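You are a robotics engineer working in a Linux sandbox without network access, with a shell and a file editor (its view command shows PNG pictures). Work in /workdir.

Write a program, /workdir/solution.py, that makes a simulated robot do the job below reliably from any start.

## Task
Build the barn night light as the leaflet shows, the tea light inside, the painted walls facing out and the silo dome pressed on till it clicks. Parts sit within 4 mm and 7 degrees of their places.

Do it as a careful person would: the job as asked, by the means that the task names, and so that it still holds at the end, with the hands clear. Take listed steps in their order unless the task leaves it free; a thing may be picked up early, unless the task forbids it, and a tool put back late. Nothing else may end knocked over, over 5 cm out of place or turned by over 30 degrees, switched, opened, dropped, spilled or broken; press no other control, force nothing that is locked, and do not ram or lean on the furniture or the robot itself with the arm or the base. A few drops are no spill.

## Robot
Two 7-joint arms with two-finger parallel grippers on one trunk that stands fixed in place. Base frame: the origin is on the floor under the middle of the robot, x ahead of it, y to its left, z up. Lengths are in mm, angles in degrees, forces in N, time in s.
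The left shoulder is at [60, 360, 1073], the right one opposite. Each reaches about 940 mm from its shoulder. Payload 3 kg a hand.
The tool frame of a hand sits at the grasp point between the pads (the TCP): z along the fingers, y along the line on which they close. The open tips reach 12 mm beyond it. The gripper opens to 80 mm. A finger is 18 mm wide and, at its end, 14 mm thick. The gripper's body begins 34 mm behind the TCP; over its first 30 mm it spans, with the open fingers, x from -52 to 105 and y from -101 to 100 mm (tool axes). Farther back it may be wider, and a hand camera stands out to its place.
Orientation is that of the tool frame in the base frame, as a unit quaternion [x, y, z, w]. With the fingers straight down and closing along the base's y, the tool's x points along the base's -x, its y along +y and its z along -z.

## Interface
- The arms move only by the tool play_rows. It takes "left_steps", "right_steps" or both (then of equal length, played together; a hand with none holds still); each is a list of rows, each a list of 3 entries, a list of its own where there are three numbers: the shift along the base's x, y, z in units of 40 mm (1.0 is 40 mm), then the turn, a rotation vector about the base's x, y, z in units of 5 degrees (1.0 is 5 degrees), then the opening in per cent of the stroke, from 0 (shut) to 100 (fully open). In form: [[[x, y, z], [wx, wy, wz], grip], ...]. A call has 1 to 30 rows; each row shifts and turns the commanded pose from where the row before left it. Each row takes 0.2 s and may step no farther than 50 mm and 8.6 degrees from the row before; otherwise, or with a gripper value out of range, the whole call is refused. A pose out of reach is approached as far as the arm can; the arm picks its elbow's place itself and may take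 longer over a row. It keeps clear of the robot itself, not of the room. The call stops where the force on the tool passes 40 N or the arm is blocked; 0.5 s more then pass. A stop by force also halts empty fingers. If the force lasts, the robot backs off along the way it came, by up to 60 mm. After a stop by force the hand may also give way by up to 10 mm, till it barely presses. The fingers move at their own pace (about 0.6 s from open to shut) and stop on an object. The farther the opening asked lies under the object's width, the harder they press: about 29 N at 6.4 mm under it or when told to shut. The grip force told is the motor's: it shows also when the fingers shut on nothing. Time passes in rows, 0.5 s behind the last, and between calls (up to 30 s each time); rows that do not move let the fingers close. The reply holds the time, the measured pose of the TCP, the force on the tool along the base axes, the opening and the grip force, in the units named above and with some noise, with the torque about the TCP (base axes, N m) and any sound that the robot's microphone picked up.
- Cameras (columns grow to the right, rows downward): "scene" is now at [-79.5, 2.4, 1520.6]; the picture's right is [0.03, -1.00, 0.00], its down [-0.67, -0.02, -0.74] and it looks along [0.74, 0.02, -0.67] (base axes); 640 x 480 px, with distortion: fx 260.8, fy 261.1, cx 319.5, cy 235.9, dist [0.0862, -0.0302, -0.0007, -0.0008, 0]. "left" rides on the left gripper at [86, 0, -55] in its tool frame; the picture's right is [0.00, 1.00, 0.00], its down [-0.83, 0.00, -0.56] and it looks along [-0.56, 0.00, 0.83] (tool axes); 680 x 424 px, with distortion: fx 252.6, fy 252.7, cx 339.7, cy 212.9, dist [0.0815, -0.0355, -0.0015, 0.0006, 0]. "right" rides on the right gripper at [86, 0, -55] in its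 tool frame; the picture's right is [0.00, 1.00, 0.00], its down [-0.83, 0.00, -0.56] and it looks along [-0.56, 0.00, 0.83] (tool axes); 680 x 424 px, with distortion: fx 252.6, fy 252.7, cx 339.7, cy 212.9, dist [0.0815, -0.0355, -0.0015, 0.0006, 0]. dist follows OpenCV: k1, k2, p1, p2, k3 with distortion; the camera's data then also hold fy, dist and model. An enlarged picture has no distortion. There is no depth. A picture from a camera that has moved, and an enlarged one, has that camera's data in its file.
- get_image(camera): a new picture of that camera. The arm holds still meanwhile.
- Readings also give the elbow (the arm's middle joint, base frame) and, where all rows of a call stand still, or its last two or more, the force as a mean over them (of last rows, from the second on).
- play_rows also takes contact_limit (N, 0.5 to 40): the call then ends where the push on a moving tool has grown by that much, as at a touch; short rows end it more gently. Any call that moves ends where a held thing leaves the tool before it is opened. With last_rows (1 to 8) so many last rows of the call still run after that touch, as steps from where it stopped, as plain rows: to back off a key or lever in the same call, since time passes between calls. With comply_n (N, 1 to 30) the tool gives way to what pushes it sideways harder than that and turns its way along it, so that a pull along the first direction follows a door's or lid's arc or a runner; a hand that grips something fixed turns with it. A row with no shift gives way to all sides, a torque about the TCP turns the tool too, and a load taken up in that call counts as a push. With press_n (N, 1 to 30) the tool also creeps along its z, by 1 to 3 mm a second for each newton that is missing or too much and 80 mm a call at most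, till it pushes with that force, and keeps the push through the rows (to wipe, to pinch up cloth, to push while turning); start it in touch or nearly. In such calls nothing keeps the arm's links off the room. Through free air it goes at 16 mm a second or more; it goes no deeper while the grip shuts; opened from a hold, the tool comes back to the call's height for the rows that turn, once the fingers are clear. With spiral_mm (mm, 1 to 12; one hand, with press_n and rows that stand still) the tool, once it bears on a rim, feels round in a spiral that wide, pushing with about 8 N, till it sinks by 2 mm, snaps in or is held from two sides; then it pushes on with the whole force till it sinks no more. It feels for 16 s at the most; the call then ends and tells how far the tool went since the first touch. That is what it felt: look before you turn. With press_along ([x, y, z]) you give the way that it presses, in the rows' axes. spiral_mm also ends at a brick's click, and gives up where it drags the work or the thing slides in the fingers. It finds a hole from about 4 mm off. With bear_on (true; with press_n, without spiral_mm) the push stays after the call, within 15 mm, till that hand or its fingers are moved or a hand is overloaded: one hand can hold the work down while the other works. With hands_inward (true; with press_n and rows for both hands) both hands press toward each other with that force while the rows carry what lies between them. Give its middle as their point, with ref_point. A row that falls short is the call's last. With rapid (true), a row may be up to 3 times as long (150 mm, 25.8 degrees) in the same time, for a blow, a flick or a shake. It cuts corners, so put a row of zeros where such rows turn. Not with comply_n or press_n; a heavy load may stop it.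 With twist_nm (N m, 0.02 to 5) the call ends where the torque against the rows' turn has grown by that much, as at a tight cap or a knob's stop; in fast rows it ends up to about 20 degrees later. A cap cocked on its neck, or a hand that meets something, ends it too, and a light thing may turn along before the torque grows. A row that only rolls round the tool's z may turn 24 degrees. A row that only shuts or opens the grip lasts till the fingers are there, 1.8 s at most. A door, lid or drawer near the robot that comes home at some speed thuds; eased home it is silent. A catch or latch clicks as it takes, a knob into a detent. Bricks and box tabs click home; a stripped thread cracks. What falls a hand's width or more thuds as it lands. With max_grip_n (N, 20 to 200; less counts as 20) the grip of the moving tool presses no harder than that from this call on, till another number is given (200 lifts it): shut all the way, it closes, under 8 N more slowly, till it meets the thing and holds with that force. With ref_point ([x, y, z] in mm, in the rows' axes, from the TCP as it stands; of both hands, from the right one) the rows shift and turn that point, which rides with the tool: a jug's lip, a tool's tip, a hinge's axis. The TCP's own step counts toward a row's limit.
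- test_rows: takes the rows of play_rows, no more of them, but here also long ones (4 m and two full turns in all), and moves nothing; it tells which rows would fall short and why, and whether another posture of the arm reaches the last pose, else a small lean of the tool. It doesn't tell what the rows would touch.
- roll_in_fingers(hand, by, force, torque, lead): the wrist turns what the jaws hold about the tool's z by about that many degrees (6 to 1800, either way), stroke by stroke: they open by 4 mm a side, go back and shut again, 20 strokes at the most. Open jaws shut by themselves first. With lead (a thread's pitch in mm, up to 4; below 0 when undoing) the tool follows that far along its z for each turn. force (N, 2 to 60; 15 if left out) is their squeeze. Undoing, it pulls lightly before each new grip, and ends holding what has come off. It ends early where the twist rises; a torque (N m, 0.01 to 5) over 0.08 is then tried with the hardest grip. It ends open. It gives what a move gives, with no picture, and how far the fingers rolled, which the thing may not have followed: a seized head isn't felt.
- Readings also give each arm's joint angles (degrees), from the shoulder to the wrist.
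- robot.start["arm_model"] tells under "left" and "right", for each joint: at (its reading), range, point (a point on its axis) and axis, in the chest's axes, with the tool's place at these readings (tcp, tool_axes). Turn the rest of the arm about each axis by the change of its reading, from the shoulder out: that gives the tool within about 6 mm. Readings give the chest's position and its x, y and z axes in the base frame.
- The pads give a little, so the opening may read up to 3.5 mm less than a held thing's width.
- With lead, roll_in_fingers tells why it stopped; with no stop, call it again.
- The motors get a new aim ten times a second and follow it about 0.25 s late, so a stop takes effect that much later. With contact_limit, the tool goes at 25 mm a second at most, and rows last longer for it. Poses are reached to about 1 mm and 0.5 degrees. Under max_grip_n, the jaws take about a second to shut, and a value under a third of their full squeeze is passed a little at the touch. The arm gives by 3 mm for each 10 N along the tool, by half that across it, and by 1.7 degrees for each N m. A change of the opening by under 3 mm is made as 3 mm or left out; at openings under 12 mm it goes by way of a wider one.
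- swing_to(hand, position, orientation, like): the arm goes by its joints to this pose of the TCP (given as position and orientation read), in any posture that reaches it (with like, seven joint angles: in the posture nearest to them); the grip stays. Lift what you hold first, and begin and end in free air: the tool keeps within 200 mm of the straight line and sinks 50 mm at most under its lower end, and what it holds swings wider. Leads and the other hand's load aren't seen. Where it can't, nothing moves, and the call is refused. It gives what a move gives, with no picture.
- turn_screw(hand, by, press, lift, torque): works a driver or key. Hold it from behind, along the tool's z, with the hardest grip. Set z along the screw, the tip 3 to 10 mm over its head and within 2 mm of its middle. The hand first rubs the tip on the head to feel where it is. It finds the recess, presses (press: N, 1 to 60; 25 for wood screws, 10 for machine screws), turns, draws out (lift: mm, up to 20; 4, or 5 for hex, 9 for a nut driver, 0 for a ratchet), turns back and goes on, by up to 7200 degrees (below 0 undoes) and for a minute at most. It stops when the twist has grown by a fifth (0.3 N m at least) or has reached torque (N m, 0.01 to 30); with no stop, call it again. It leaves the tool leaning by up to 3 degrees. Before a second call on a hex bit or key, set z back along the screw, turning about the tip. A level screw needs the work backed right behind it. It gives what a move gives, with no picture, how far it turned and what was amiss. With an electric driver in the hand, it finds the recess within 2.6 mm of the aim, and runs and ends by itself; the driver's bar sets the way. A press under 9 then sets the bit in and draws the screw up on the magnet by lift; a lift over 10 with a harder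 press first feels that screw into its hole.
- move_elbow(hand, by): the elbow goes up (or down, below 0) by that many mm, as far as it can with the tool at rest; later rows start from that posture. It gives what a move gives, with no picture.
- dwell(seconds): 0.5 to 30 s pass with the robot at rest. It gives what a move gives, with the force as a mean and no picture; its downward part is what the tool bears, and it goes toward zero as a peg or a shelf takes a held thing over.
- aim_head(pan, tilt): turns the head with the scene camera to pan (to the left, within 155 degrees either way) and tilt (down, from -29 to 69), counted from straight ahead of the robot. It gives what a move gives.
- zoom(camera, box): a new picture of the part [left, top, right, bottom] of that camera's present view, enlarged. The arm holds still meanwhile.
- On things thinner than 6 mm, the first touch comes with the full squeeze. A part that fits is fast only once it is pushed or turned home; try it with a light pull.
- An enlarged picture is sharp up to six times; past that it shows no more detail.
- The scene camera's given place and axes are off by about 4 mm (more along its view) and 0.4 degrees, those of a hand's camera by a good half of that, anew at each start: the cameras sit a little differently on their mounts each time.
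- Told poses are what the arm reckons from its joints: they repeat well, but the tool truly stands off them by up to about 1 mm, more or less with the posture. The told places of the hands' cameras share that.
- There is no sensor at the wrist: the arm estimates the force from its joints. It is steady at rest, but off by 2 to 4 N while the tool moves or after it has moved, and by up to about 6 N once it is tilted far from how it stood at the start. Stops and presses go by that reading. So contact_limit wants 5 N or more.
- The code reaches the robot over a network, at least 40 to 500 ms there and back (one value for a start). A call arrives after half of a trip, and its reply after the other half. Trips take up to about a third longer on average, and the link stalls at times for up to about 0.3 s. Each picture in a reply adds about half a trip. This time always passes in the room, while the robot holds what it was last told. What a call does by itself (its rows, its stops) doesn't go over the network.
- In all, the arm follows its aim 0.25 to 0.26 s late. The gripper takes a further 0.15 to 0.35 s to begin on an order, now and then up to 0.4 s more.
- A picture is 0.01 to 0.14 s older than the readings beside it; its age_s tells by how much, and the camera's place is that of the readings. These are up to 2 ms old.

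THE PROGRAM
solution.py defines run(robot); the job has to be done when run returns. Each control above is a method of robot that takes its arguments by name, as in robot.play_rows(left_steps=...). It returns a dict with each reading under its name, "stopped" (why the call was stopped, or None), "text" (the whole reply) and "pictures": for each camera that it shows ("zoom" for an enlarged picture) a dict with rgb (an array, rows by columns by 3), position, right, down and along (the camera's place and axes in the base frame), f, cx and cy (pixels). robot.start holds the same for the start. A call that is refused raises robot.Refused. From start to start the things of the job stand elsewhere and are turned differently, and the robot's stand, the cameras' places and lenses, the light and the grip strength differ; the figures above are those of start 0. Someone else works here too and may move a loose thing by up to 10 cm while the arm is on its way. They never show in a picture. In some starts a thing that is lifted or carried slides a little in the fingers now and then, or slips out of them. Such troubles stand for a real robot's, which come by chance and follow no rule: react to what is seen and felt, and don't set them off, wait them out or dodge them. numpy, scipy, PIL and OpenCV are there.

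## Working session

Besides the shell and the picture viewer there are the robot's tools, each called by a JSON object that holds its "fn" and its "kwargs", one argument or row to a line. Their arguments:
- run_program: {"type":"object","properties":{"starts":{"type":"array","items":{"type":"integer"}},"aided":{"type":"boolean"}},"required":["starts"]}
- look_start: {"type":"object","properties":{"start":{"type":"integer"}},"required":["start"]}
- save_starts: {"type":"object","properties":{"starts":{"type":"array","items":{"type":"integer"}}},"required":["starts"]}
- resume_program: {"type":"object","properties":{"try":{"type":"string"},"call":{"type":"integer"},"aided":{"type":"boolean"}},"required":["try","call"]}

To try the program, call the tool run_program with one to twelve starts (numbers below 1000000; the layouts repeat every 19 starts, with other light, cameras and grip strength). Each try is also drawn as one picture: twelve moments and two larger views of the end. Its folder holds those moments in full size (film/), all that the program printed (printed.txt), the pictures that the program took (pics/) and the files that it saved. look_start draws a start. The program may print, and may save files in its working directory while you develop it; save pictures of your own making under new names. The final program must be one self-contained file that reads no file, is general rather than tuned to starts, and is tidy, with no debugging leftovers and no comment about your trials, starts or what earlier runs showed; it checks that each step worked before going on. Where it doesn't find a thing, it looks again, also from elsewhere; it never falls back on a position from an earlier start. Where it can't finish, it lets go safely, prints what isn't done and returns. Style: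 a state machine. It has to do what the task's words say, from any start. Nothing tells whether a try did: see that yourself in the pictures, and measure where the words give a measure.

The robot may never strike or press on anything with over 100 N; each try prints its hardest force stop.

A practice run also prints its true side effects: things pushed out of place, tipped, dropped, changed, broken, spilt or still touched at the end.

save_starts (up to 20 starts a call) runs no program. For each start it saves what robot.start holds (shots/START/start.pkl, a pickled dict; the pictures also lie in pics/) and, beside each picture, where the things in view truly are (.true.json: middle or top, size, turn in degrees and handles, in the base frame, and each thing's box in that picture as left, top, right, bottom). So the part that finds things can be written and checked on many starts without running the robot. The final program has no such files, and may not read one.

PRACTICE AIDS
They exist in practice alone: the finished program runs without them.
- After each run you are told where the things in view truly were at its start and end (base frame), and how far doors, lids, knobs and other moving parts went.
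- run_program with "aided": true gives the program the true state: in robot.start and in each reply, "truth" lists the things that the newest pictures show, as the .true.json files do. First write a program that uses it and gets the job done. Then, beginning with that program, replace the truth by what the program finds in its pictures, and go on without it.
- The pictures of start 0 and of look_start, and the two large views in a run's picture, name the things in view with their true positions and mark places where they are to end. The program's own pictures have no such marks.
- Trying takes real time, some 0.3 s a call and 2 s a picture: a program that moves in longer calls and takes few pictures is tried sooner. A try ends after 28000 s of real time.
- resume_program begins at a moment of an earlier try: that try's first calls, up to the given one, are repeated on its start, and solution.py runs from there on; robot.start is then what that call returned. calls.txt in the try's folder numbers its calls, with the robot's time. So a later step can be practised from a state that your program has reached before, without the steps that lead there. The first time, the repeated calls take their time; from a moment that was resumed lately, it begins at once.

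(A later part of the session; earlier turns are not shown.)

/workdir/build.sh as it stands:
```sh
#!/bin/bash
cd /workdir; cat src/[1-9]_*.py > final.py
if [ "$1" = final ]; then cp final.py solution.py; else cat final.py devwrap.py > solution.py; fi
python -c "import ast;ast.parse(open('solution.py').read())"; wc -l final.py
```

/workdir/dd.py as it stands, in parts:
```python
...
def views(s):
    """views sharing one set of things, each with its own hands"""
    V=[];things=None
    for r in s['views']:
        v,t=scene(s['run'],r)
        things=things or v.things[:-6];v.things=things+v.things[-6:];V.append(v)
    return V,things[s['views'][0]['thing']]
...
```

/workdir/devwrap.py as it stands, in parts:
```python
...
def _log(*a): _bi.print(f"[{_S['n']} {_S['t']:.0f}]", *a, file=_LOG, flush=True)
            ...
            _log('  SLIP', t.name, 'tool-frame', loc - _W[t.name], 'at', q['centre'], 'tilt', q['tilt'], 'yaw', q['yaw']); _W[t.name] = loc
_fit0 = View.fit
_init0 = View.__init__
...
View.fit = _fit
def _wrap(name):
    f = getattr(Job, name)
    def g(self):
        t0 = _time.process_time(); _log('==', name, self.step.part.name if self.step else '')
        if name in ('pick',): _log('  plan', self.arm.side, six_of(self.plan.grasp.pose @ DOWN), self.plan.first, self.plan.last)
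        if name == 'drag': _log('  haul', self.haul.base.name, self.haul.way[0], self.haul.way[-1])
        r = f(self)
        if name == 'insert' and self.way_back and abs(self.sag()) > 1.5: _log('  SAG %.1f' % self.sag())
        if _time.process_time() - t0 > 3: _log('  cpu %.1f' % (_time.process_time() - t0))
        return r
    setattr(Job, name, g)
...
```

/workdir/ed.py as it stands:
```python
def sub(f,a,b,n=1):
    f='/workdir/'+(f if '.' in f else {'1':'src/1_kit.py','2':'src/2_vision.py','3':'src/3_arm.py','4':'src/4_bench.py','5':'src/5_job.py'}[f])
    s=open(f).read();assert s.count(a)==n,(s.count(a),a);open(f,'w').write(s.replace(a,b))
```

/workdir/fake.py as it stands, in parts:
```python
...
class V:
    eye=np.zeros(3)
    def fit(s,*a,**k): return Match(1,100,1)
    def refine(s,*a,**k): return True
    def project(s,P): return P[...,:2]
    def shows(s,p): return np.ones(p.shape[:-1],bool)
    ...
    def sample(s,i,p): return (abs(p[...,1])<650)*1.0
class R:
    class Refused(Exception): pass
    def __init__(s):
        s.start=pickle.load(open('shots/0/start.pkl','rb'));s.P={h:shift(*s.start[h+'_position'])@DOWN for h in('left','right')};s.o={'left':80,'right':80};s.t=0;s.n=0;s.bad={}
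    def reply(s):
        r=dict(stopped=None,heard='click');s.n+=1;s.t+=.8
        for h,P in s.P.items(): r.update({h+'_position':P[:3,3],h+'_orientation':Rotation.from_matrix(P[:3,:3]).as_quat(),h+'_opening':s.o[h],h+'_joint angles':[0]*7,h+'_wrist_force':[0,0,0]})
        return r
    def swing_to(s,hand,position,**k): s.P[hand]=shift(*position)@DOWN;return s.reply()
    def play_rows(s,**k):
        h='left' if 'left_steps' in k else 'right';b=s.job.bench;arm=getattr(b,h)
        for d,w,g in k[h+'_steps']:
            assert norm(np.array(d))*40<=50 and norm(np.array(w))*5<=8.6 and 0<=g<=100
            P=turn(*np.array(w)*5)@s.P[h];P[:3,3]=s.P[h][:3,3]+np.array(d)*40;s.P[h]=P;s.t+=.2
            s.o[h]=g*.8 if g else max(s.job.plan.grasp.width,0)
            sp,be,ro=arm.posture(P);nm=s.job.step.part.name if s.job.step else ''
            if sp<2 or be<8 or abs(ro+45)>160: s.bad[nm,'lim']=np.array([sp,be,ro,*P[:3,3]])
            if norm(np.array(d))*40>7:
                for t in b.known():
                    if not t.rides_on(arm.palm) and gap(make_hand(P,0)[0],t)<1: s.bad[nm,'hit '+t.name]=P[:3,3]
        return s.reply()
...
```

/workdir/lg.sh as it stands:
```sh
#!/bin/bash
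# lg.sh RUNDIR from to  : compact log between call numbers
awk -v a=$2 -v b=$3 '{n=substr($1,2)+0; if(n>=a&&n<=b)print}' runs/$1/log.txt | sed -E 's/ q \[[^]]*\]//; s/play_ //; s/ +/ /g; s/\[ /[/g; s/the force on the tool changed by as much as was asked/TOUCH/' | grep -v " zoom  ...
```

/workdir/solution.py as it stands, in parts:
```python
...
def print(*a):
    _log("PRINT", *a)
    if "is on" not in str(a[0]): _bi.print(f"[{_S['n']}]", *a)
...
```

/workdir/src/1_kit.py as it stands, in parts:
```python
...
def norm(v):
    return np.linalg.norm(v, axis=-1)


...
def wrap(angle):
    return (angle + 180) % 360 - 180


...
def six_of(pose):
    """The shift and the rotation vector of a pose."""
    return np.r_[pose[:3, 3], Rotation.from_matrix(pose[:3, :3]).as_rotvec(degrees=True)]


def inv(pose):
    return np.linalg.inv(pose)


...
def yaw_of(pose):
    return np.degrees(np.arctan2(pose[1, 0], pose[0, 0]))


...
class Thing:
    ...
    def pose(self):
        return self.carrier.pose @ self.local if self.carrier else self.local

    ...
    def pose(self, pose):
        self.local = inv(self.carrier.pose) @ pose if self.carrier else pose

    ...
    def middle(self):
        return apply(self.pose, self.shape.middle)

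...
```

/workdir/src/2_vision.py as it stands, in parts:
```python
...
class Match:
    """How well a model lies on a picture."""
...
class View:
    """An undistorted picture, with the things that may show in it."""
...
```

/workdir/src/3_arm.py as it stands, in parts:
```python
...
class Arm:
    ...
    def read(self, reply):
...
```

```bash
cd /workdir; cat rf.py; echo -----; cat dev.py; echo -----; cat vt.py; echo -----; cat ev2.py; echo -----; cat drops.py; echo ----; cat keep.sh; cat mklay.py; df -h /workdir | tail -1
```

```text
# replay fits of a run:  python rf.py RUN fitno [fitno...]
import sys,pickle,glob,json
from dev import show
exec(compile(open('/workdir/final.py').read(),'final.py','exec'))
np.set_printoptions(suppress=True,precision=2,linewidth=200)
def rundir(n):
    n=str(n)
    return sorted(glob.glob('/workdir/keep/%03d_*'%int(n) if n.isdigit() else '/workdir/keep/%03d_start%s'%(int(n.split('_')[0]),n.split('_')[1])))[0]
def fits(n): return pickle.load(open(rundir(n)+'/fits.pkl','rb'))
def scene(n,rec):
    board,rack=Thing('board',BOARD),Thing('rack',RACK)
    things=[board,rack]+[s.part for s in leaflet(board,rack)]+make_hand(DOWN,0)+make_hand(DOWN,0)
    for t,(c,l) in zip(things,rec['state']): t.carrier=None if c is None else things[c];t.local=l
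    zs=[int(l[1:].split()[0]) for l in open(rundir(n)+'/log.txt') if '] zoom ' in l]
    rgb=cv2.imread(sorted(glob.glob(rundir(n)+'/pics/*_zoom.png'),key=lambda f:int(f.split('/')[-1].split('_')[0]))[zs.index(rec['pic'])])[:,:,::-1]
    v=View(dict(rgb=rgb,f=rec['f'],cx=rec['c'][0],cy=rec['c'][1]),rec['camera'],things,740.,rec['colour'])
    return v,things[rec['thing']]
def draw(v,things,s=2,crop=None):
    im=cv2.resize(v.rgb.astype(np.uint8),None,fx=s,fy=s,interpolation=cv2.INTER_CUBIC)
    P,n,st=v.edges(things)
    if len(P):
        o=v.offsets(P,n,st,1.0);px=v.project(P);tol=np.maximum(.5*v.focal/norm(P-v.eye),.9)
        for q,d,t in zip(px,o,tol):
            cv2.circle(im,tuple(np.round(((q+.5)*s-.5)*16).astype(int)),18,(0,255,0) if abs(d)<t else (255,255,0) if np.isfinite(d) else (255,0,255),-1,cv2.LINE_AA,4)
        if crop:
            a=np.maximum((px.min(0)-crop)*s,0).astype(int);b=((px.max(0)+crop)*s).astype(int);im=im[a[1]:b[1],a[0]:b[0]]
    return im
def refit(n,k,F=None):
    rec=(F or fits(n))[k];v,t=scene(n,rec);b=t.pose;fr=b if rec['about'] is None else rec['about']
    m=fit([v],t,rec['spread'],rec['reach'],rec['about'])
    print(k,t.name,'%.2f/%d'%(m.share,m.count),six_of(inv(fr)@t.pose@inv(b)@fr))
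    return v,t
def fitsize(im,w=680,h=424):
    s=min(w/im.shape[1],h/im.shape[0]);im=cv2.resize(im,None,fx=s,fy=s,interpolation=cv2.INTER_AREA);o=np.zeros((h,w,3),np.uint8);o[:im.shape[0],:im.shape[1]]=im[:h,:w];return o
if __name__=='__main__':
    ims=[];crop=None if 'full' in sys.argv else 40
    for k in sys.argv[2:]:
        if k.lstrip('-').isdigit():
            v,t=refit(sys.argv[1],int(k));ims.append(fitsize(draw(v,[x for x in v.things if x.known and x.rides_on(t)],2,crop)))
    show(ims,2)
-----
import json,numpy as np,cv2
def load(path):
    p=json.load(open(path+'.json'))
    p={k:(np.array(v,float) if isinstance(v,list) else v) for k,v in p.items()}
    p['rgb']=cv2.imread(path+'.png')[:,:,::-1].copy()
    return p
def ray(p,u,v):
    d=p['along']+p['right']*(u-p['cx'])/p['f']+p['down']*(v-p['cy'])/p.get('fy',p['f'])
    return d/np.linalg.norm(d)
def onz(p,u,v,z):
    d=ray(p,u,v); return p['position']+d*(z-p['position'][2])/d[2]
def proj(p,P):
    d=np.asarray(P,float)-p['position']; z=d@p['along']
    return np.stack([p['cx']+p['f']*(d@p['right'])/z,p['cy']+p.get('fy',p['f'])*(d@p['down'])/z],-1)
def tri(obs):
    A=np.zeros((3,3));b=np.zeros(3)
    for p,u,v in obs:
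        d=ray(p,u,v);M=np.eye(3)-np.outer(d,d);A+=M;b+=M@p['position']
    return np.linalg.solve(A,b)
import pickle
def loadm(f='data/meas.pkl'):
    D=pickle.load(open(f,'rb'))
    for p in D.values(): p['rgb']=cv2.imdecode(p['rgb'],1)
    return D
def show(ims,cols=2,w=None,out='m.png'):
    from mont import mont
    mont([np.ascontiguousarray((i['rgb'] if isinstance(i,dict) else i)[:,:,::-1]) for i in ims],out,cols,w)
def rect(p,O,U,V,ur,vr,s=5,grid=10):
    us=np.arange(ur[0],ur[1],1/s);vs=np.arange(vr[1],vr[0],-1/s)
    P=np.array(O,float)+us[None,:,None]*np.array(U,float)+vs[:,None,None]*np.array(V,float)
    m=proj(p,P).astype(np.float32)
    im=cv2.remap(p['rgb'],m[...,0],m[...,1],cv2.INTER_CUBIC)
    if grid:
        o=im.copy()
        for u in np.arange(np.ceil(ur[0]/grid)*grid,ur[1],grid):
            X=int(round((u-ur[0])*s));cv2.line(o,(X,0),(X,im.shape[0]),(0,255,255) if u else (255,0,0),1)
        for v in np.arange(np.ceil(vr[0]/grid)*grid,vr[1],grid):
            Y=int(round((vr[1]-v)*s));cv2.line(o,(0,Y),(im.shape[1],Y),(0,255,255) if v else (255,0,0),1)
        im=cv2.addWeighted(im,.7,o,.3,0)
        for u in np.arange(np.ceil(ur[0]/grid/2)*grid*2,ur[1],grid*2): cv2.putText(im,'%g'%u,(int((u-ur[0])*s)+1,10),0,.35,(255,255,0),1)
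        for v in np.arange(np.ceil(vr[0]/grid/2)*grid*2,vr[1],grid*2): cv2.putText(im,'%g'%v,(0,int((vr[1]-v)*s)-1),0,.35,(255,255,0),1)
    return im
-----
# offline vision test helpers
import time,glob,sys
from dev import loadm,show
for f in sorted(glob.glob('/workdir/src/[1-4]_*.py')): exec(compile(open(f).read(),f,'exec'))
np.set_printoptions(suppress=True,precision=2,linewidth=170)
def world():
    W={}
    def add(n,s,c=None,l=None): W[n]=Thing(n,s,W.get(c),l)
    add('board',BOARD);add('rack',RACK)
    for n,s,x,y in[('gable',GABLE,64,105),('wall',WALL,64,35),('pine',PINE,100,-35),('sun',SUNFLOWER,32,-35),('fence',FENCE,82,-100)]:
        for k in(-1,1): add(n+'LR'[k>0],s,'rack',shift(k*x,y))
    add('heart',HEART,'rack',shift(0,-100))
    for n,s in[('roof',ROOF),('red',RED_RING),('w1',WHITE_RING),('w2',WHITE_RING),('dome',DOME),('cup',CUPOLA),('tea',TEA_LIGHT)]: add(n,s)
    return W
def tool(p,h=None):
    h=h or p['hand'];T=shift(*p['st'][h+'_position']);T[:3,:3]=Rotation.from_quat(p['st'][h+'_orientation']).as_matrix();return T
def hand(p,h=None):
    h=h or p['hand']
    if h=='scene': return []
    P=Thing('palm',PALM,None,tool(p,h));o=p['st'][h+'_opening']/2
    return [P]+[Thing('f',FINGER,P,turn(z=a)@shift(y=o)) for a in(0,180)]
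def view(p,things,corr=None,tc=(115,145,168)):
    C=camera_of(p)
    if corr is not None:
        T=tool(p);L=inv(T)@C;L2=turn(*corr[3:6])@L;L2[:3,3]=L[:3,3]+corr[:3];C=T@L2
    return View(p,C,list(things)+hand(p),740.,np.array(tc,float))
def draw(v,things,s=2,crop=None):
    im=cv2.resize(v.rgb.astype(np.uint8),None,fx=s,fy=s,interpolation=cv2.INTER_CUBIC)
    P,n,st=v.edges(things)
    if len(P):
        o=v.offsets(P,n,st,1.0);px=v.project(P);tol=np.maximum(.5*v.focal/norm(P-v.eye),.9)
        for q,d,t in zip(px,o,tol):
            cv2.circle(im,tuple(np.round(((q+.5)*s-.5)*16).astype(int)),18,(0,255,0) if abs(d)<t else (255,255,0) if np.isfinite(d) else (255,0,255),-1,cv2.LINE_AA,4)
        if crop:
            a=np.maximum((px.min(0)-crop)*s,0).astype(int);b=((px.max(0)+crop)*s).astype(int);im=im[a[1]:b[1],a[0]:b[0]]
    return im
def survey(v,W,verbose=False):
    g=np.stack(np.meshgrid(np.arange(570,1000,10.),np.arange(-500,500,10.),740.),-1)[:,:,0]
    v.table_colour=np.median(v.sample(v.rgb,v.project(g)).reshape(-1,3),0).astype(float)
    for n,h,yaws in[('board',762,np.arange(-150,-29,6)),('rack',758,np.arange(-132,-47,6)),('roof',740,np.arange(-180,0,10)),('red',740,[-90]),('w1',740,[-90]),('w2',740,[-90]),('dome',740,[-90]),('cup',740,[-120,-90,-60]),('tea',740,[-90])]:
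        t0=time.time();T=W[n];res=[]
        G=v.guesses(T.shape,[shift(z=h)@turn(z=y) for y in yaws],6);t1=time.time()
        for q in G:
            T.pose=q;m=v.fit(T,(10,10,0,0,0,15 if len(yaws)>1 else 0),12)
            if m.count>40 and min([15]+[gap(T,o) for o in W.values() if o.known and not o.rides_on(T)])>-3: res.append((m.share,m.count,T.pose,norm(T.pose[:3,3]-q[:3,3])))
        b=max(res,key=lambda r:r[0]);T.pose=b[2]
        if verbose: print(n,T.pose[:3,3],round(yaw_of(T.pose),1),[(round(float(r[0]),2),r[1],int(r[3])) for r in res],'%.2f %.2f'%(t1-t0,time.time()-t1))
import pickle
cal=np.load('/workdir/data/cal0.npy');C0={'left':cal[4:10],'right':cal[11:17],'scene':None}
def w0():
    W=world()
    for k,l in pickle.load(open('/workdir/data/w0.pkl','rb')).items():
        if W[k].carrier is None: W[k].local=l
    return W
-----
from ev import *
R=records(sys.argv[1:]);R=[a for i,a in enumerate(R) if a[2]['thing']>1 or i%4==0]
with mp.Pool(2) as P: res=P.map(one,R,8)
G=collections.defaultdict(list)
for x in res: G[x[0]].append(x)
m=np.array([np.mean([x[1] for x in L]) for L in G.values()]);ng=np.array([x[3] for x in res]);e=np.array([x[4] for x in res if x[0][1]!='scene']);e=e[np.isfinite(e[:,0])]
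print('pos %.3f low'%m.mean(),[(' '.join(list(G)[i]),round(float(m[i]),2)) for i in np.argsort(m)[:4]],'neg %.3f %.2f %.2f'%(ng.mean(),np.percentile(ng,97),ng.max()),'xy %.3f'%np.sqrt((e[:,:2]**2).sum(1).mean()))
-----

def run(robot):
    rng = np.random.RandomState(int(abs(robot.start['left_position'][0]) * 100))
    job = Job(_Rec(robot)); b = job.bench; out = []
    b.board_haul = lambda: None
    def rec(v):
        idx = {id(t): i for i, t in enumerate(v.things)}
        return dict(pic=v.pic, camera=v.camera, f=v.focal, c=v.centre, colour=np.array(v.table_colour), thing=idx[id(part)], truth=_S['truth'], state=[(idx.get(id(t.carrier)), t.local) for t in v.things])
    job.survey(); job.calibrate(); job.survey()
    steps = [s for s in b.steps if s.part.carrier] + [s for s in b.steps if not s.part.carrier]
    par = rng.randint(2)
    for i, step in enumerate(steps):
      try:
        part = step.part; job.todo = [step]; racked = part.carrier is not None
        job.plan_for = lambda s: b.plan(s.part, s.part, s.grasps or GRASPS[s.part.shape], *[[s.part.pose @ turn(z=a) for a in job.turns(s.part)]] * 2)
        st = job.choose
        while st != job.carry: st = st()
        arm = job.arm; w = job.plan.grasp.width
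        if racked and (i + par + (i > 4)) % 2 and part.shape is not HEART:
            b.travel(arm, shift(440, 380, 950) @ turn(z=twist_of(arm.pose)) @ DOWN); arm.set_grip(w + 20); part.carrier = part.local = None
            b.missing = lambda: []
            continue
        b.missing = lambda: []
        way = (b.board.pose[:3, 3] - part.pose[:3, 3]) * (1, 1, 0)
        far = rng.rand() < 0.55
        h = 115 if far else rng.uniform(5, 115)
        d = unit(way) * rng.uniform(0, 1) ** (2 if racked else 1) * min(norm(way), 260) * far + np.r_[rng.randn(2) * 2.5, 0]
        arm.move((raised(arm.pose, h), FAST))
        if norm(d) > 25: arm.move((shift(*d - 20 * unit(d)) @ arm.pose, FAST)); d = 20 * unit(d)
        rows = [[(d / 120).tolist(), [0, 0, 0], (w + 3) / .8]] * 4
        arm.read(job.robot.play_rows(**{arm.side + '_steps': rows})); arm.grip = w + 3
        site = part.middle(); site[2] = 755; part.carrier = part.local = None; job.way_back = None
        views = []
        for side in (-60, 50, -140):
            p = b.aimed(arm, site, turn(z=side * arm.sign) @ turn(y=12) @ DOWN, 990)
            if arm.strain(p) < 1:
                b.travel(arm, p, 80); views.append(rec(b.look(arm, site + box(85, 85, (0,), 0)[0])))
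        out.append(dict(name=part.name, site=site, h=h, views=views))
        if not racked:
            b.rest(); job.robot.aim_head(pan=2, tilt=42); pic = job.robot.zoom(camera="scene", box=[160, 120, 480, 360])["pictures"]["zoom"]
            out[-1]['scene'] = rec(b.view(pic, b.scene_error @ camera_of(pic)))
      except (Trouble, robot.Refused) as e:
        _log('TROUBLE', e)
        if job.way_back: part.carrier = part.local = job.way_back = None
        try: job.let_go()
        except Exception: pass
      except Exception: _bi.print(_tb.format_exc()[-900:]); break
    _pk.dump(out, open('fits.pkl', 'wb'))
----
#!/bin/bash
cd /workdir; for d in runs/$1_*; do k=keep/$(basename $d); mkdir -p $k/pics; cp $d/log.txt $d/fits.pkl $k/; ln -f $d/pics/*_zoom.png $k/pics/ 2>/dev/null || cp $d/pics/*_zoom.png $k/pics/; done
# collect layouts (state at first pick) from kept runs
from rf import *
LS=pickle.load(open('data/layouts.pkl','rb'));L0=pickle.load(open('data/lay.pkl','rb'))
m=dict(board='board',rack='rack',roof='roof',red='red ring',w1='lower white ring',w2='upper white ring',dome='dome',cup='cupola',tea='tea light')
for d in sorted(glob.glob('runs/*/fits.pkl')):
    k=int(d.split('start')[1].split('/')[0])%19
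    if k in LS or int(d[5:8])<17: continue
    F=pickle.load(open(d,'rb'));r=[r for r in F if r['thing']==2 and r['camera'][2,3]<1200] or F[-1:]
    board,rack=Thing('board',BOARD),Thing('rack',RACK);things=[board,rack]+[s.part for s in leaflet(board,rack)]
    T={t.name:l for t,(c,l) in zip(things,r[0]['state'])}
    if all(T[n] is not None for n in m.values()): LS[k]=dict({a:T[n] for a,n in m.items()},edge=L0[k]['edge'])
pickle.dump(LS,open('data/layouts.pkl','wb'));print(sorted(LS))
/dev/vda        252G  3.6G   78G   5% /
```

```bash
cd /workdir; cat ev.py; python - <<'E'
from ed import sub
s=open('devwrap.py').read()
a=s.index('_fit0 = View.fit');b=s.index('def _wrap(name)')
new='''_fit0 = fit
_init0 = View.__init__
def _init(self, *a):
    _init0(self, *a); self.pic = _S['pic']
View.__init__ = _init
def _rec(v, thing, **k):
    idx = {id(t): i for i, t in enumerate(v.things)}
    job = _S.get('job')
    if job: idx.update({id(job.bench.left.palm): len(v.things) - 6, id(job.bench.right.palm): len(v.things) - 3})
    return dict(pic=v.pic, camera=v.camera, f=v.focal, c=v.centre, colour=np.array(v.table_colour), thing=idx.get(id(thing)), truth=_S['truth'],
                state=[(idx.get(id(t.carrier)), t.local) for t in v.things], **k)
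def _err(thing, within=12):
    err = ''
    for t in _S['truth'] or []:
        d = thing.middle() - t['centre']
        if norm(d) < within and thing.name.split()[-1] in t['name']: err = f"true-err {d} {wrap(2 * (yaw_of(thing.pose) - t['yaw'])) / 2:.1f} tilt {t['tilt']}"
    return err
def fit(views, thing, spread, reach, about=None, **k):
    if _S.get('quiet'): return _fit0(views, thing, spread, reach, about, **k)
    rec = _rec(views[0], thing, spread=spread, reach=reach, about=about)
    if len(views) > 1: rec['views'] = [_rec(v, thing) for v in views]
    before = thing.pose; frame = before if about is None else about
    m = _fit0(views, thing, spread, reach, about, **k)
    if (reach == 2.2 and m.share + m.least < 0.95) or (reach == 12 and m.share < 0.45): return m
    _FITS.append(rec)
    _log(f"  fit#{len(_FITS) - 1}", thing.name, f"{m.share:.2f}/{m.count}/{m.least:.2f}", six_of(inv(frame) @ thing.pose @ inv(before) @ frame), '@', thing.pose[:3, 3], f"{yaw_of(thing.pose):.1f}", _err(thing))
    return m
'''
open('devwrap.py','w').write(s[:a]+new+s[b:])
sub('fake.py','''    def fit(s,*a,**k): return Match(1,100,1)
    def refine(s,*a,**k): return True
''','')
sub('fake.py','class R:','def fit(*a,**k): return Match(1,100,1)\nclass R:')
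E
./build.sh; export OMP_NUM_THREADS=1; time python fake.py 0 10; grep -n "v.fit\|\.fit(" ev.py
```

```text
# evaluate matching on recorded fits: positives vs displaced negatives
import rf,sys,collections,multiprocessing as mp
from rf import *
cv2.setNumThreads(1)
def records(runs):
    out=[]
    for n in runs:
        F=fits(n);log=[l for l in open(rundir(n)+'/log.txt') if ' fit#' in l]
        for k,(r,l) in enumerate(zip(F,log)):
            sh=float(l.split('/')[0].split()[-1])
            if r['spread'][0]==10 and r['spread'][2]==0 and sh<.8: continue
            if sh<.24: continue
            out.append((n,k,r))
    return out
def kind(v,t,r): return 'scene' if v.eye[2]>1400 else 'table' if t.carrier is None else 'hand' if t.carrier.shape is rf.PALM else 'seat'
def one(a):
    n,k,r=a;v,t=scene(n,r);p0=t.pose
    m=fit([v],t,r['spread'],r['reach'],r['about']);err=np.full(3,np.nan)
    for q in r['truth'] or []:
        d=t.middle()-q['centre']
        if norm(d)<6 and t.name.split()[-1] in q['name']: err=d
    ang=np.random.RandomState(k).uniform(0,6.3);D=shift(*(30+r['reach'])*np.array([np.cos(ang),np.sin(ang)]))
    t.pose=D@p0;neg=fit([v],t,r['spread'],r['reach'],None if r['about'] is None else D@r['about'])
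    if norm(t.pose[:3,3]-p0[:3,3])<10: neg=Match()
    nm=t.name.split()[-1] if 'ring' not in t.name else t.name.split()[-2]
    return (nm,kind(v,t,r)),m.share,m.count,neg.share*(neg.count>=12),err,f'{n}#{k}'
def report(R,only=None):
    with mp.Pool(2) as P: res=P.map(one,R,8)
    G=collections.defaultdict(list)
    for x in res: G[x[0]].append(x)
    for g in sorted(G):
        L=G[g];s=np.array([x[1] for x in L]);ng=np.array([x[3] for x in L]);e=np.array([x[4] for x in L]);e=e[np.isfinite(e[:,0])]
        if only and not only(g,s,ng): continue
        print('%-9s %-5s n%-3d pos %.2f/%.2f %-10s neg %.2f %-10s'%(*g,len(L),np.median(s),s.min(),L[s.argmin()][5],ng.max(),L[ng.argmax()][5]),'xy %.1f z %.1f'%(np.sqrt((e[:,:2]**2).sum(1).mean()),e[:,2].mean()) if len(e) else '')
    print('mean pos %.3f neg %.3f'%(np.mean([np.mean([x[1] for x in L]) for L in G.values()]),np.mean([x[3] for x in res])))
if __name__=='__main__':
    R=records(sys.argv[1:]);R=[a for i,a in enumerate(R) if a[2]['thing']>1 or i%4==0]
    report(R,lambda g,s,ng:s.min()<.8 or ng.max()>.35)
1588 final.py
0 HAUL rack [730. 338. -98.]>[722. 362. -98.]; HAUL board [ 803.   -0. -101.]>[ 788.   25. -104.]; aside cupola r [ 628. -396.]; HAUL board [ 788.   25. -104.]>[660.  65. -98.]; All parts are on. {} sim 948s calls 361 cpu 8
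10 HAUL rack [756. 269. -98.]>[724. 293. -98.]; aside cupola r [ 568. -456.]; HAUL board [ 820.  -71. -115.]>[ 741.  -29. -141.]; HAUL board [ 741.  -29. -141.]>[ 660.  -25. -122.]; HAUL rack [724. 293. -98.]>[748. 293. -98.]; All parts are on. {('right pine', 'lim'): array([   2.,   88.,  -80.,  638., -169., 1041.])} sim 970s calls 376 cpu 8
real	0m17.460s
user	0m17.170s
sys	0m0.242s
```

```bash
cd /workdir; export OMP_NUM_THREADS=1; time python ev.py 19_1 19_2 19_11 19_13; python - <<'E'
import re
s=open('/workdir/runs/019_start1/solution.py').read()
print(len(s.split('\n')))
E
```

```text
board     scene n14  pos 0.96/0.89 19_11#186  neg 0.43 19_2#36    xy 1.8 z 0.0
board     table n70  pos 0.85/0.38 19_11#29   neg 0.41 19_13#68   xy 1.0 z 0.3
cupola    scene n45  pos 0.89/0.35 19_1#41    neg 0.47 19_1#50    xy 2.3 z 0.0
cupola    table n32  pos 0.90/0.63 19_11#196  neg 0.18 19_1#177   xy 0.7 z 0.0
dome      scene n49  pos 1.00/1.00 19_1#15    neg 1.00 19_1#45    
fence     hand  n31  pos 0.75/0.50 19_13#306  neg 0.39 19_13#303  xy 0.7 z -0.4
fence     seat  n8   pos 0.79/0.69 19_13#309  neg 0.73 19_1#307   xy 0.7 z 0.7
gable     hand  n41  pos 0.82/0.41 19_1#77    neg 0.18 19_2#68    xy 0.9 z -0.3
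heart     hand  n11  pos 0.70/0.51 19_2#189   neg 0.17 19_1#196   xy 0.9 z -0.6
light     hand  n16  pos 0.78/0.74 19_13#54   neg 0.11 19_1#57    xy 0.7 z -0.1
pine      hand  n30  pos 0.86/0.73 19_13#284  neg 0.23 19_13#292  xy 0.6 z -1.1
red       hand  n17  pos 0.83/0.66 19_1#227   neg 0.00 19_1#225   
red       seat  n4   pos 0.89/0.78 19_2#224   neg 0.06 19_11#247  
roof      hand  n22  pos 0.86/0.52 19_13#153  neg 0.31 19_2#154   xy 0.9 z 0.3
roof      scene n33  pos 0.83/0.79 19_13#41   neg 0.46 19_1#14    xy 1.6 z -0.0
roof      table n8   pos 0.81/0.64 19_11#175  neg 0.24 19_13#150  xy 0.9 z 0.0
sunflower hand  n33  pos 0.88/0.63 19_2#254   neg 0.00 19_1#264   xy 1.0 z -0.1
sunflower seat  n8   pos 0.79/0.71 19_1#270   neg 0.31 19_1#270   xy 0.7 z 0.8
wall      hand  n35  pos 0.90/0.66 19_1#135   neg 0.35 19_2#139   xy 0.5 z -0.3
wall      seat  n8   pos 0.89/0.85 19_13#132  neg 0.39 19_1#139   xy 0.7 z 1.2
white     hand  n43  pos 0.87/0.66 19_11#227  neg 0.11 19_13#205  xy 0.8 z -0.1
mean pos 0.886 neg 0.060
1585
real	0m40.347s
user	1m14.391s
sys	0m3.132s
```

{"fn": "run_program", "kwargs": {
  "starts": [15,16,17,18],
  "aided": true
}}

```text
start 15: the program ran to its end; ended at 772 s after 385 calls; force stops 0; side effects: none; picture: runs/021_start15/film.png
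truly, at the start (base frame, mm): barn base board middle [762.0, 26.0, 801.0], turned -83.0 degrees; barn gable middle [960.0, 407.0, 802.0], turned -117.0 degrees; barn gable middle [902.0, 293.0, 802.0], turned -117.0 degrees; barn side wall middle [898.0, 438.0, 780.0], turned -117.0 degrees; barn side wall middle [840.0, 324.0, 780.0], turned -117.0 degrees; plywood pine middle [852.0, 502.0, 791.0], turned -117.0 degrees; plywood pine middle [761.0, 324.0, 791.0], turned -117.0 degrees; plywood sunflower middle [821.0, 442.0, 782.0], turned -117.0 degrees; plywood sunflower middle [792.0, 384.0, 782.0], turned -117.0 degrees; picket fence middle [786.0, 516.0, 772.0], turned -117.0 degrees; picket fence middle [711.0, 369.0, 772.0], turned -117.0 degrees; battery tea light middle [602.0, -57.0, 757.0], turned -79.0 degrees; barn roof middle [941.0, -237.0, 777.0], turned -101.0 degrees; cupola middle [600.0, 148.0, 754.0], turned -86.0 degrees; heart finial middle [749.0, 442.0, 768.0], turned -117.0 degrees; silo ring middle [596.0, -150.0, 755.0], turned -120.0 degrees
truly, at the end (base frame, mm): barn base board middle [671.0, 92.0, 801.0], turned -95.0 degrees; barn gable middle [740.0, 121.0, 806.0], turned 85.0 degrees; barn gable middle [652.0, 129.0, 806.0], turned -95.0 degrees; barn side wall middle [700.0, 169.0, 784.0], turned 174.0 degrees; barn side wall middle [692.0, 81.0, 784.0], turned -5.0 degrees; plywood pine middle [721.0, 528.0, 791.0], turned -112.0 degrees; plywood pine middle [645.0, 343.0, 791.0], turned -112.0 degrees; plywood sunflower middle [695.0, 465.0, 782.0], turned -117.0 degrees; plywood sunflower middle [670.0, 406.0, 782.0], turned -112.0 degrees; picket fence middle [654.0, 536.0, 772.0], turned -112.0 degrees; picket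 fence middle [592.0, 384.0, 772.0], turned -112.0 degrees; battery tea light middle [697.0, 124.0, 775.0], turned -69.0 degrees; barn roof middle [696.0, 125.0, 848.0], turned -95.0 degrees; cupola middle [696.0, 125.0, 890.0], turned -95.0 degrees; heart finial middle [696.0, 125.0, 914.0], turned -96.0 degrees; silo ring middle [696.0, 12.0, 777.0], turned -125.0 degrees
[287] Trouble: the red ring is not where it was
[301] Trouble: stopped in row 6 (right hand): the held thing left the tool; the commanded pose is now the measured one
[371] Trouble: stopped in row 11 (right hand): the held thing left the tool; the commanded pose is now the measured one
[377] Trouble: there is no way to move the dome
[379] Trouble: there is no way to move the dome
[381] Trouble: there is no way to move the dome
[383] Trouble: there is no way to move the dome
[385] Trouble: there is no way to move the dome
[385] Not done: dome, left sunflower, right sunflower, right pine, left pine, left fence, right fence

start 16: the program ran to its end; ended at 1072 s after 532 calls; force stops 0; side effects: none; picture: runs/021_start16/film.png
truly, at the start (base frame, mm): barn base board middle [823.0, 10.0, 801.0], turned -92.0 degrees; barn gable middle [828.0, 443.0, 802.0], turned -77.0 degrees; barn gable middle [856.0, 318.0, 802.0], turned -77.0 degrees; barn side wall middle [759.0, 428.0, 780.0], turned -77.0 degrees; barn side wall middle [787.0, 303.0, 780.0], turned -77.0 degrees; plywood pine middle [683.0, 447.0, 791.0], turned -77.0 degrees; plywood pine middle [727.0, 252.0, 791.0], turned -77.0 degrees; plywood sunflower middle [698.0, 381.0, 782.0], turned -77.0 degrees; plywood sunflower middle [712.0, 319.0, 782.0], turned -77.0 degrees; picket fence middle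 [624.0, 416.0, 772.0], turned -77.0 degrees; picket fence middle [659.0, 256.0, 772.0], turned -77.0 degrees; battery tea light middle [674.0, -5.0, 757.0], turned -96.0 degrees; barn roof middle [868.0, -262.0, 777.0], turned -70.0 degrees; cupola middle [609.0, 69.0, 754.0], turned -93.0 degrees; heart finial middle [641.0, 336.0, 768.0], turned -77.0 degrees; silo ring middle [631.0, -78.0, 755.0], turned -69.0 degrees
truly, at the end (base frame, mm): barn base board middle [644.0, 50.0, 801.0], turned -93.0 degrees; barn gable middle [712.0, 81.0, 806.0], turned 87.0 degrees; barn gable middle [624.0, 86.0, 806.0], turned -93.0 degrees; barn side wall middle [671.0, 127.0, 784.0], turned 176.0 degrees; barn side wall middle [666.0, 40.0, 784.0], turned -3.0 degrees; plywood pine middle [709.0, 175.0, 795.0], turned -93.0 degrees; plywood pine middle [695.0, -87.0, 795.0], turned -93.0 degrees; plywood sunflower middle [639.0, 175.0, 786.0], turned -93.0 degrees; plywood sunflower middle [624.0, -77.0, 786.0], turned -93.0 degrees; picket fence middle [574.0, -21.0, 776.0], turned -93.0 degrees; picket fence middle [585.0, 168.0, 776.0], turned -93.0 degrees; battery tea light middle [669.0, 84.0, 775.0], turned -147.0 degrees; barn roof middle [668.0, 84.0, 848.0], turned -93.0 degrees; cupola middle [668.0, 84.0, 890.0], turned -93.0 degrees; heart finial middle [668.0, 84.0, 914.0], turned -93.0 degrees; silo ring middle [672.0, -30.0, 777.0], turned -43.0 degrees
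[532] All parts are on.

start 17: the program ran to its end; ended at 424 s after 175 calls; force stops 0; side effects: none; picture: runs/021_start17/film.png
truly, at the start (base frame, mm): barn base board middle [811.0, 93.0, 801.0], turned -98.0 degrees; barn gable middle [822.0, 546.0, 802.0], turned -74.0 degrees; barn gable middle [857.0, 423.0, 802.0], turned -74.0 degrees; barn side wall middle [754.0, 527.0, 780.0], turned -74.0 degrees; barn side wall middle [790.0, 404.0, 780.0], turned -74.0 degrees; plywood pine middle [677.0, 542.0, 791.0], turned -74.0 degrees; plywood pine middle [733.0, 350.0, 791.0], turned -74.0 degrees; plywood sunflower middle [696.0, 477.0, 782.0], turned -74.0 degrees; plywood sunflower middle [714.0, 415.0, 782.0], turned -74.0 degrees; picket fence middle [620.0, 507.0, 772.0], turned -74.0 degrees; picket fence middle [665.0, 349.0, 772.0], turned -74.0 degrees; battery tea light middle [628.0, 50.0, 757.0], turned -64.0 degrees; barn roof middle [914.0, -172.0, 777.0], turned -109.0 degrees; cupola middle [645.0, 114.0, 754.0], turned -75.0 degrees; heart finial middle [643.0, 428.0, 768.0], turned -74.0 degrees; silo ring middle [603.0, -62.0, 755.0], turned -88.0 degrees
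truly, at the end (base frame, mm): barn base board middle [811.0, 93.0, 801.0], turned -98.0 degrees; barn gable middle [822.0, 546.0, 802.0], turned -74.0 degrees; barn gable middle [857.0, 423.0, 802.0], turned -74.0 degrees; barn side wall middle [754.0, 527.0, 780.0], turned -74.0 degrees; barn side wall middle [790.0, 404.0, 780.0], turned -74.0 degrees; plywood pine middle [677.0, 542.0, 791.0], turned -74.0 degrees; plywood pine middle [733.0, 350.0, 791.0], turned -74.0 degrees; plywood sunflower middle [696.0, 477.0, 782.0], turned -74.0 degrees; plywood sunflower middle [714.0, 415.0, 782.0], turned -74.0 degrees; picket fence middle [620.0, 507.0, 772.0], turned -74.0 degrees; picket fence middle [665.0, 349.0, 772.0], turned -74.0 degrees; battery tea light middle [838.0, 125.0, 775.0], turned 41.0 degrees; barn roof middle [914.0, -172.0, 777.0], turned -109.0 degrees; cupola middle [645.0, 114.0, 754.0], turned -75.0 degrees; heart finial middle [643.0, 428.0, 768.0], turned -74.0 degrees; silo ring middle [603.0, -62.0, 755.0], turned -88.0 degrees
[40] Trouble: stopped in row 6 (left hand): the held thing left the tool; the commanded pose is now the measured one
[69] Trouble: cannot find the tea light
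[95] Trouble: cannot find the tea light
[121] Trouble: cannot find the tea light
[147] Trouble: cannot find the tea light
[173] Trouble: cannot find the tea light
[175] Not done: tea light, front gable, back gable, left wall, right wall, roof, cupola, heart, lower white ring, red ring, upper white ring, dome, left sunflower, right sunflower, right pine, left pine, left fence, right fence

start 18: the program ran to its end; ended at 1093 s after 541 calls; force stops 0; side effects: none; picture: runs/021_start18/film.png
truly, at the start (base frame, mm): barn base board middle [819.0, 17.0, 801.0], turned -94.0 degrees; barn gable middle [839.0, 437.0, 802.0], turned -90.0 degrees; barn gable middle [838.0, 309.0, 802.0], turned -90.0 degrees; barn side wall middle [769.0, 437.0, 780.0], turned -90.0 degrees; barn side wall middle [768.0, 309.0, 780.0], turned -90.0 degrees; plywood pine middle [699.0, 474.0, 791.0], turned -90.0 degrees; plywood pine middle [698.0, 274.0, 791.0], turned -90.0 degrees; plywood sunflower middle [698.0, 406.0, 782.0], turned -90.0 degrees; plywood sunflower middle [698.0, 342.0, 782.0], turned -90.0 degrees; picket fence middle [634.0, 456.0, 772.0], turned -90.0 degrees; picket fence middle [633.0, 292.0, 772.0], turned -90.0 degrees; battery tea light middle [620.0, 33.0, 757.0], turned -99.0 degrees; barn roof middle [862.0, -254.0, 777.0], turned -82.0 degrees; cupola middle [671.0, 117.0, 754.0], turned -114.0 degrees; heart finial middle [633.0, 374.0, 768.0], turned -90.0 degrees; silo ring middle [635.0, -194.0, 755.0], turned -88.0 degrees
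truly, at the end (base frame, mm): barn base board middle [665.0, 85.0, 801.0], turned -90.0 degrees; barn gable middle [731.0, 120.0, 806.0], turned 90.0 degrees; barn gable middle [643.0, 120.0, 806.0], turned -90.0 degrees; barn side wall middle [687.0, 164.0, 784.0], turned -180.0 degrees; barn side wall middle [687.0, 76.0, 784.0], turned 0.0 degrees; plywood pine middle [722.0, 213.0, 795.0], turned -90.0 degrees; plywood pine middle [723.0, -49.0, 795.0], turned -90.0 degrees; plywood sunflower middle [652.0, 210.0, 786.0], turned -90.0 degrees; plywood sunflower middle [651.0, -43.0, 786.0], turned -90.0 degrees; picket fence middle [599.0, 9.0, 776.0], turned -90.0 degrees; picket fence middle [599.0, 200.0, 776.0], turned -90.0 degrees; battery tea light middle [687.0, 120.0, 775.0], turned -6.0 degrees; barn roof middle [688.0, 120.0, 848.0], turned -90.0 degrees; cupola middle [687.0, 121.0, 890.0], turned -90.0 degrees; heart finial middle [687.0, 121.0, 914.0], turned -90.0 degrees; silo ring middle [697.0, 8.0, 837.0], turned -59.0 degrees
[36] Trouble: stopped in row 6 (left hand): the held thing left the tool; the commanded pose is now the measured one
[304] Trouble: stopped in row 5 (right hand): the held thing left the tool; the commanded pose is now the measured one
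[541] All parts are on.
```

```bash
cd /workdir; ./keep.sh 021; grep -n "SLIP\|PRINT\|odd" runs/021_start15/log.txt | tail -30 | cut -c1-200; ./lg.sh 021_start15 366 380 220; grep -n "SLIP\|odd" runs/021_start1[678]/log.txt | cut -c1-220
```

```text
121:[48 91] PRINT The tea light is on.
190:[83 163] PRINT The front gable is on.
303:[140 279] PRINT The back gable is on.
342:[162 329] PRINT The left wall is on.
382:[184 376] PRINT The right wall is on.
438:[210 427] PRINT The roof is on.
491:[233 471] PRINT The cupola is on.
531:[253 513] PRINT The heart is on.
584:[280 565] PRINT The lower white ring is on.
603:[287 577] PRINT Trouble: the red ring is not where it was
632:[301 600] PRINT Trouble: stopped in row 6 (right hand): the held thing left the tool; the commanded pose is now the measured one
689:[330 654] PRINT The red ring is on.
739:[356 704] PRINT The upper white ring is on.
765:[371 733]   odd {'heard': 'thud'}
767:[371 733] PRINT Trouble: stopped in row 11 (right hand): the held thing left the tool; the commanded pose is now the measured one
784:[377 744] PRINT Trouble: there is no way to move the dome
794:[379 751] PRINT Trouble: there is no way to move the dome
804:[381 758] PRINT Trouble: there is no way to move the dome
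814:[383 765] PRINT Trouble: there is no way to move the dome
824:[385 772] PRINT Trouble: there is no way to move the dome
826:[385 772] PRINT Not done: dome, left sunflower, right sunflower, right pine, left pine, left fence, right fence
[366 723] r 13 [0. 0.1 -30. ] 9.0 -> [751.4, -327.2, 759.4] F [-1.4, 0.2, -0.2] o 60.9 
[367 724] r 4 [0.1 0.2 -4.1] 9.0 -> [751.7, -326.6, 755.3] F [-0.3, 0.2, -0.7] o 60.9 
[368 726] r 2 [0 0 0] -> [751.6, -326.7, 755.3] F [-0.3, 0.2, -0.7] o 47.9 
[369 728] r 6 [0. -0.1 14.2] -> [751.6, -326.6, 769.2] F [0.2, -0.1, -0.8] o 47.9 
[369 728] == carry dome
[370 731] r 10 [0. 0.1 206.8] -> [751.3, -326.5, 975.7] F [-0.7, -0.1, -0.7] o 47.9 
[371 733] odd {'heard': 'thud'}
[371 733] r 14 [-55. 338. 0.1] -> [708.3, -56.7, 976.8] F [0.0, 0.2, -0.8] o 0.0 heard: thud | stopped in row 11 (right hand): the held thing left the tool; the commanded pose is now the measured one
[371 733] PRINT Trouble: stopped in row 11 (right hand): the held thing left the tool; the commanded pose is now the measured one
[371 733] == recover dome
[372 735] r 2 [0 0 0] -> [708.4, -56.5, 976.8] F [-0.7, -0.1, 0.2] o 59.5 
[373 737] r 9 [0.1 0.1 60. ] -> [707.9, -56.3, 1036.7] F [-0.8, -1.1, -1.2] o 59.5 
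[373 737] == survey dome
[374 742] r 20 [-278.3 -463.6 13.2] -> [429.7, -520.1, 1049.2] F [0.5, 0.0, 0.2] o 59.5 
[375 743] swing r 0 -> [429.8, -520.4, 1050.2] F [-1.0, -1.7, -0.3] o 59.5 
[376 744] aim_h r 0 -> [429.8, -520.2, 1050.2] F [-0.3, -1.7, 0.0] o 59.5 
[377 744] fit#253 board 0.94/337/0.91 [-0. 0.01 0. 0. 0. -0. ] @ [671.98 92.02 762. ] -95.4 true-err [0.98 0.02 0. ] -0.4 tilt 0
[377 744] fit#254 rack 0.94/673/0.92 [-0.01 -0.01 0. 0. 0. -0.01] @ [717.24 422.71 758. ] -112.6 
[377 744] fit#255 dome 0.00/90/0.00 [0. 0. 0. 0. 0. 0.] @ [751.55 -326.61 740. ] 0.0 
[377 744] fit#256 dome 1.00/90/0.98 [3.34 -2.68 0. 0. 0. 0. ] @ [957.41 107.45 740. ] -90.0 
[377 744] fit#257 dome 1.00/10/0.35 [0.72 -1.83 0. 0. 0. 0. ] @ [818.59 168.1 740. ] -90.0 
[377 744] fit#258 dome 0.48/29/0.17 [18.11 -17.98 0. 0. 0. 0. ] @ [734.59 243.94 740. ] -90.0 
[377 744] == choose dome
[377 744] == make_room dome
[377 744] PRINT Trouble: there is no way to move the dome
[377 744] == recover dome
[377 744] == survey dome
[378 751] aim_h r 0 -> [429.9, -520.2, 1050.2] F [-0.2, -1.6, 0.1] o 59.5 
[379 751] fit#259 board 0.94/337/0.91 [0.01 -0. 0. 0. 0. -0. ] @ [671.99 92.02 762. ] -95.4 true-err [0.99 0.02 0. ] -0.4 tilt 0
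[379 751] fit#260 rack 0.95/668/0.93 [0. 0.01 0. 0. 0. 0.01] @ [717.24 422.72 758. ] -112.6 
[379 751] fit#261 dome 1.00/90/0.98 [-0.02 0. 0. 0. 0. 0. ] @ [957.39 107.46 740. ] -90.0 
[379 751] == choose dome
[379 751] == make_room dome
[379 751] PRINT Trouble: there is no way to move the dome
[379 751] == recover dome
[379 751] == survey dome
[380 758] aim_h r 0 -> [429.8, -520.2, 1050.2] F [-0.3, -1.7, 0.2] o 59.5 
runs/021_start16/log.txt:804:[395 795]   odd {'heard': 'snap'}
runs/021_start17/log.txt:108:[40 96]   SLIP tea light tool-frame [ 3.62  0.65 20.1 ] at [838.0, 125.0, 776.0] tilt 1 yaw 40.0
runs/021_start18/log.txt:101:[36 75]   SLIP tea light tool-frame [ 29.2   -2.52 117.38] at [608.0, 28.0, 757.0] tilt 0 yaw -95.0
runs/021_start18/log.txt:854:[410 824]   odd {'heard': 'snap'}
```

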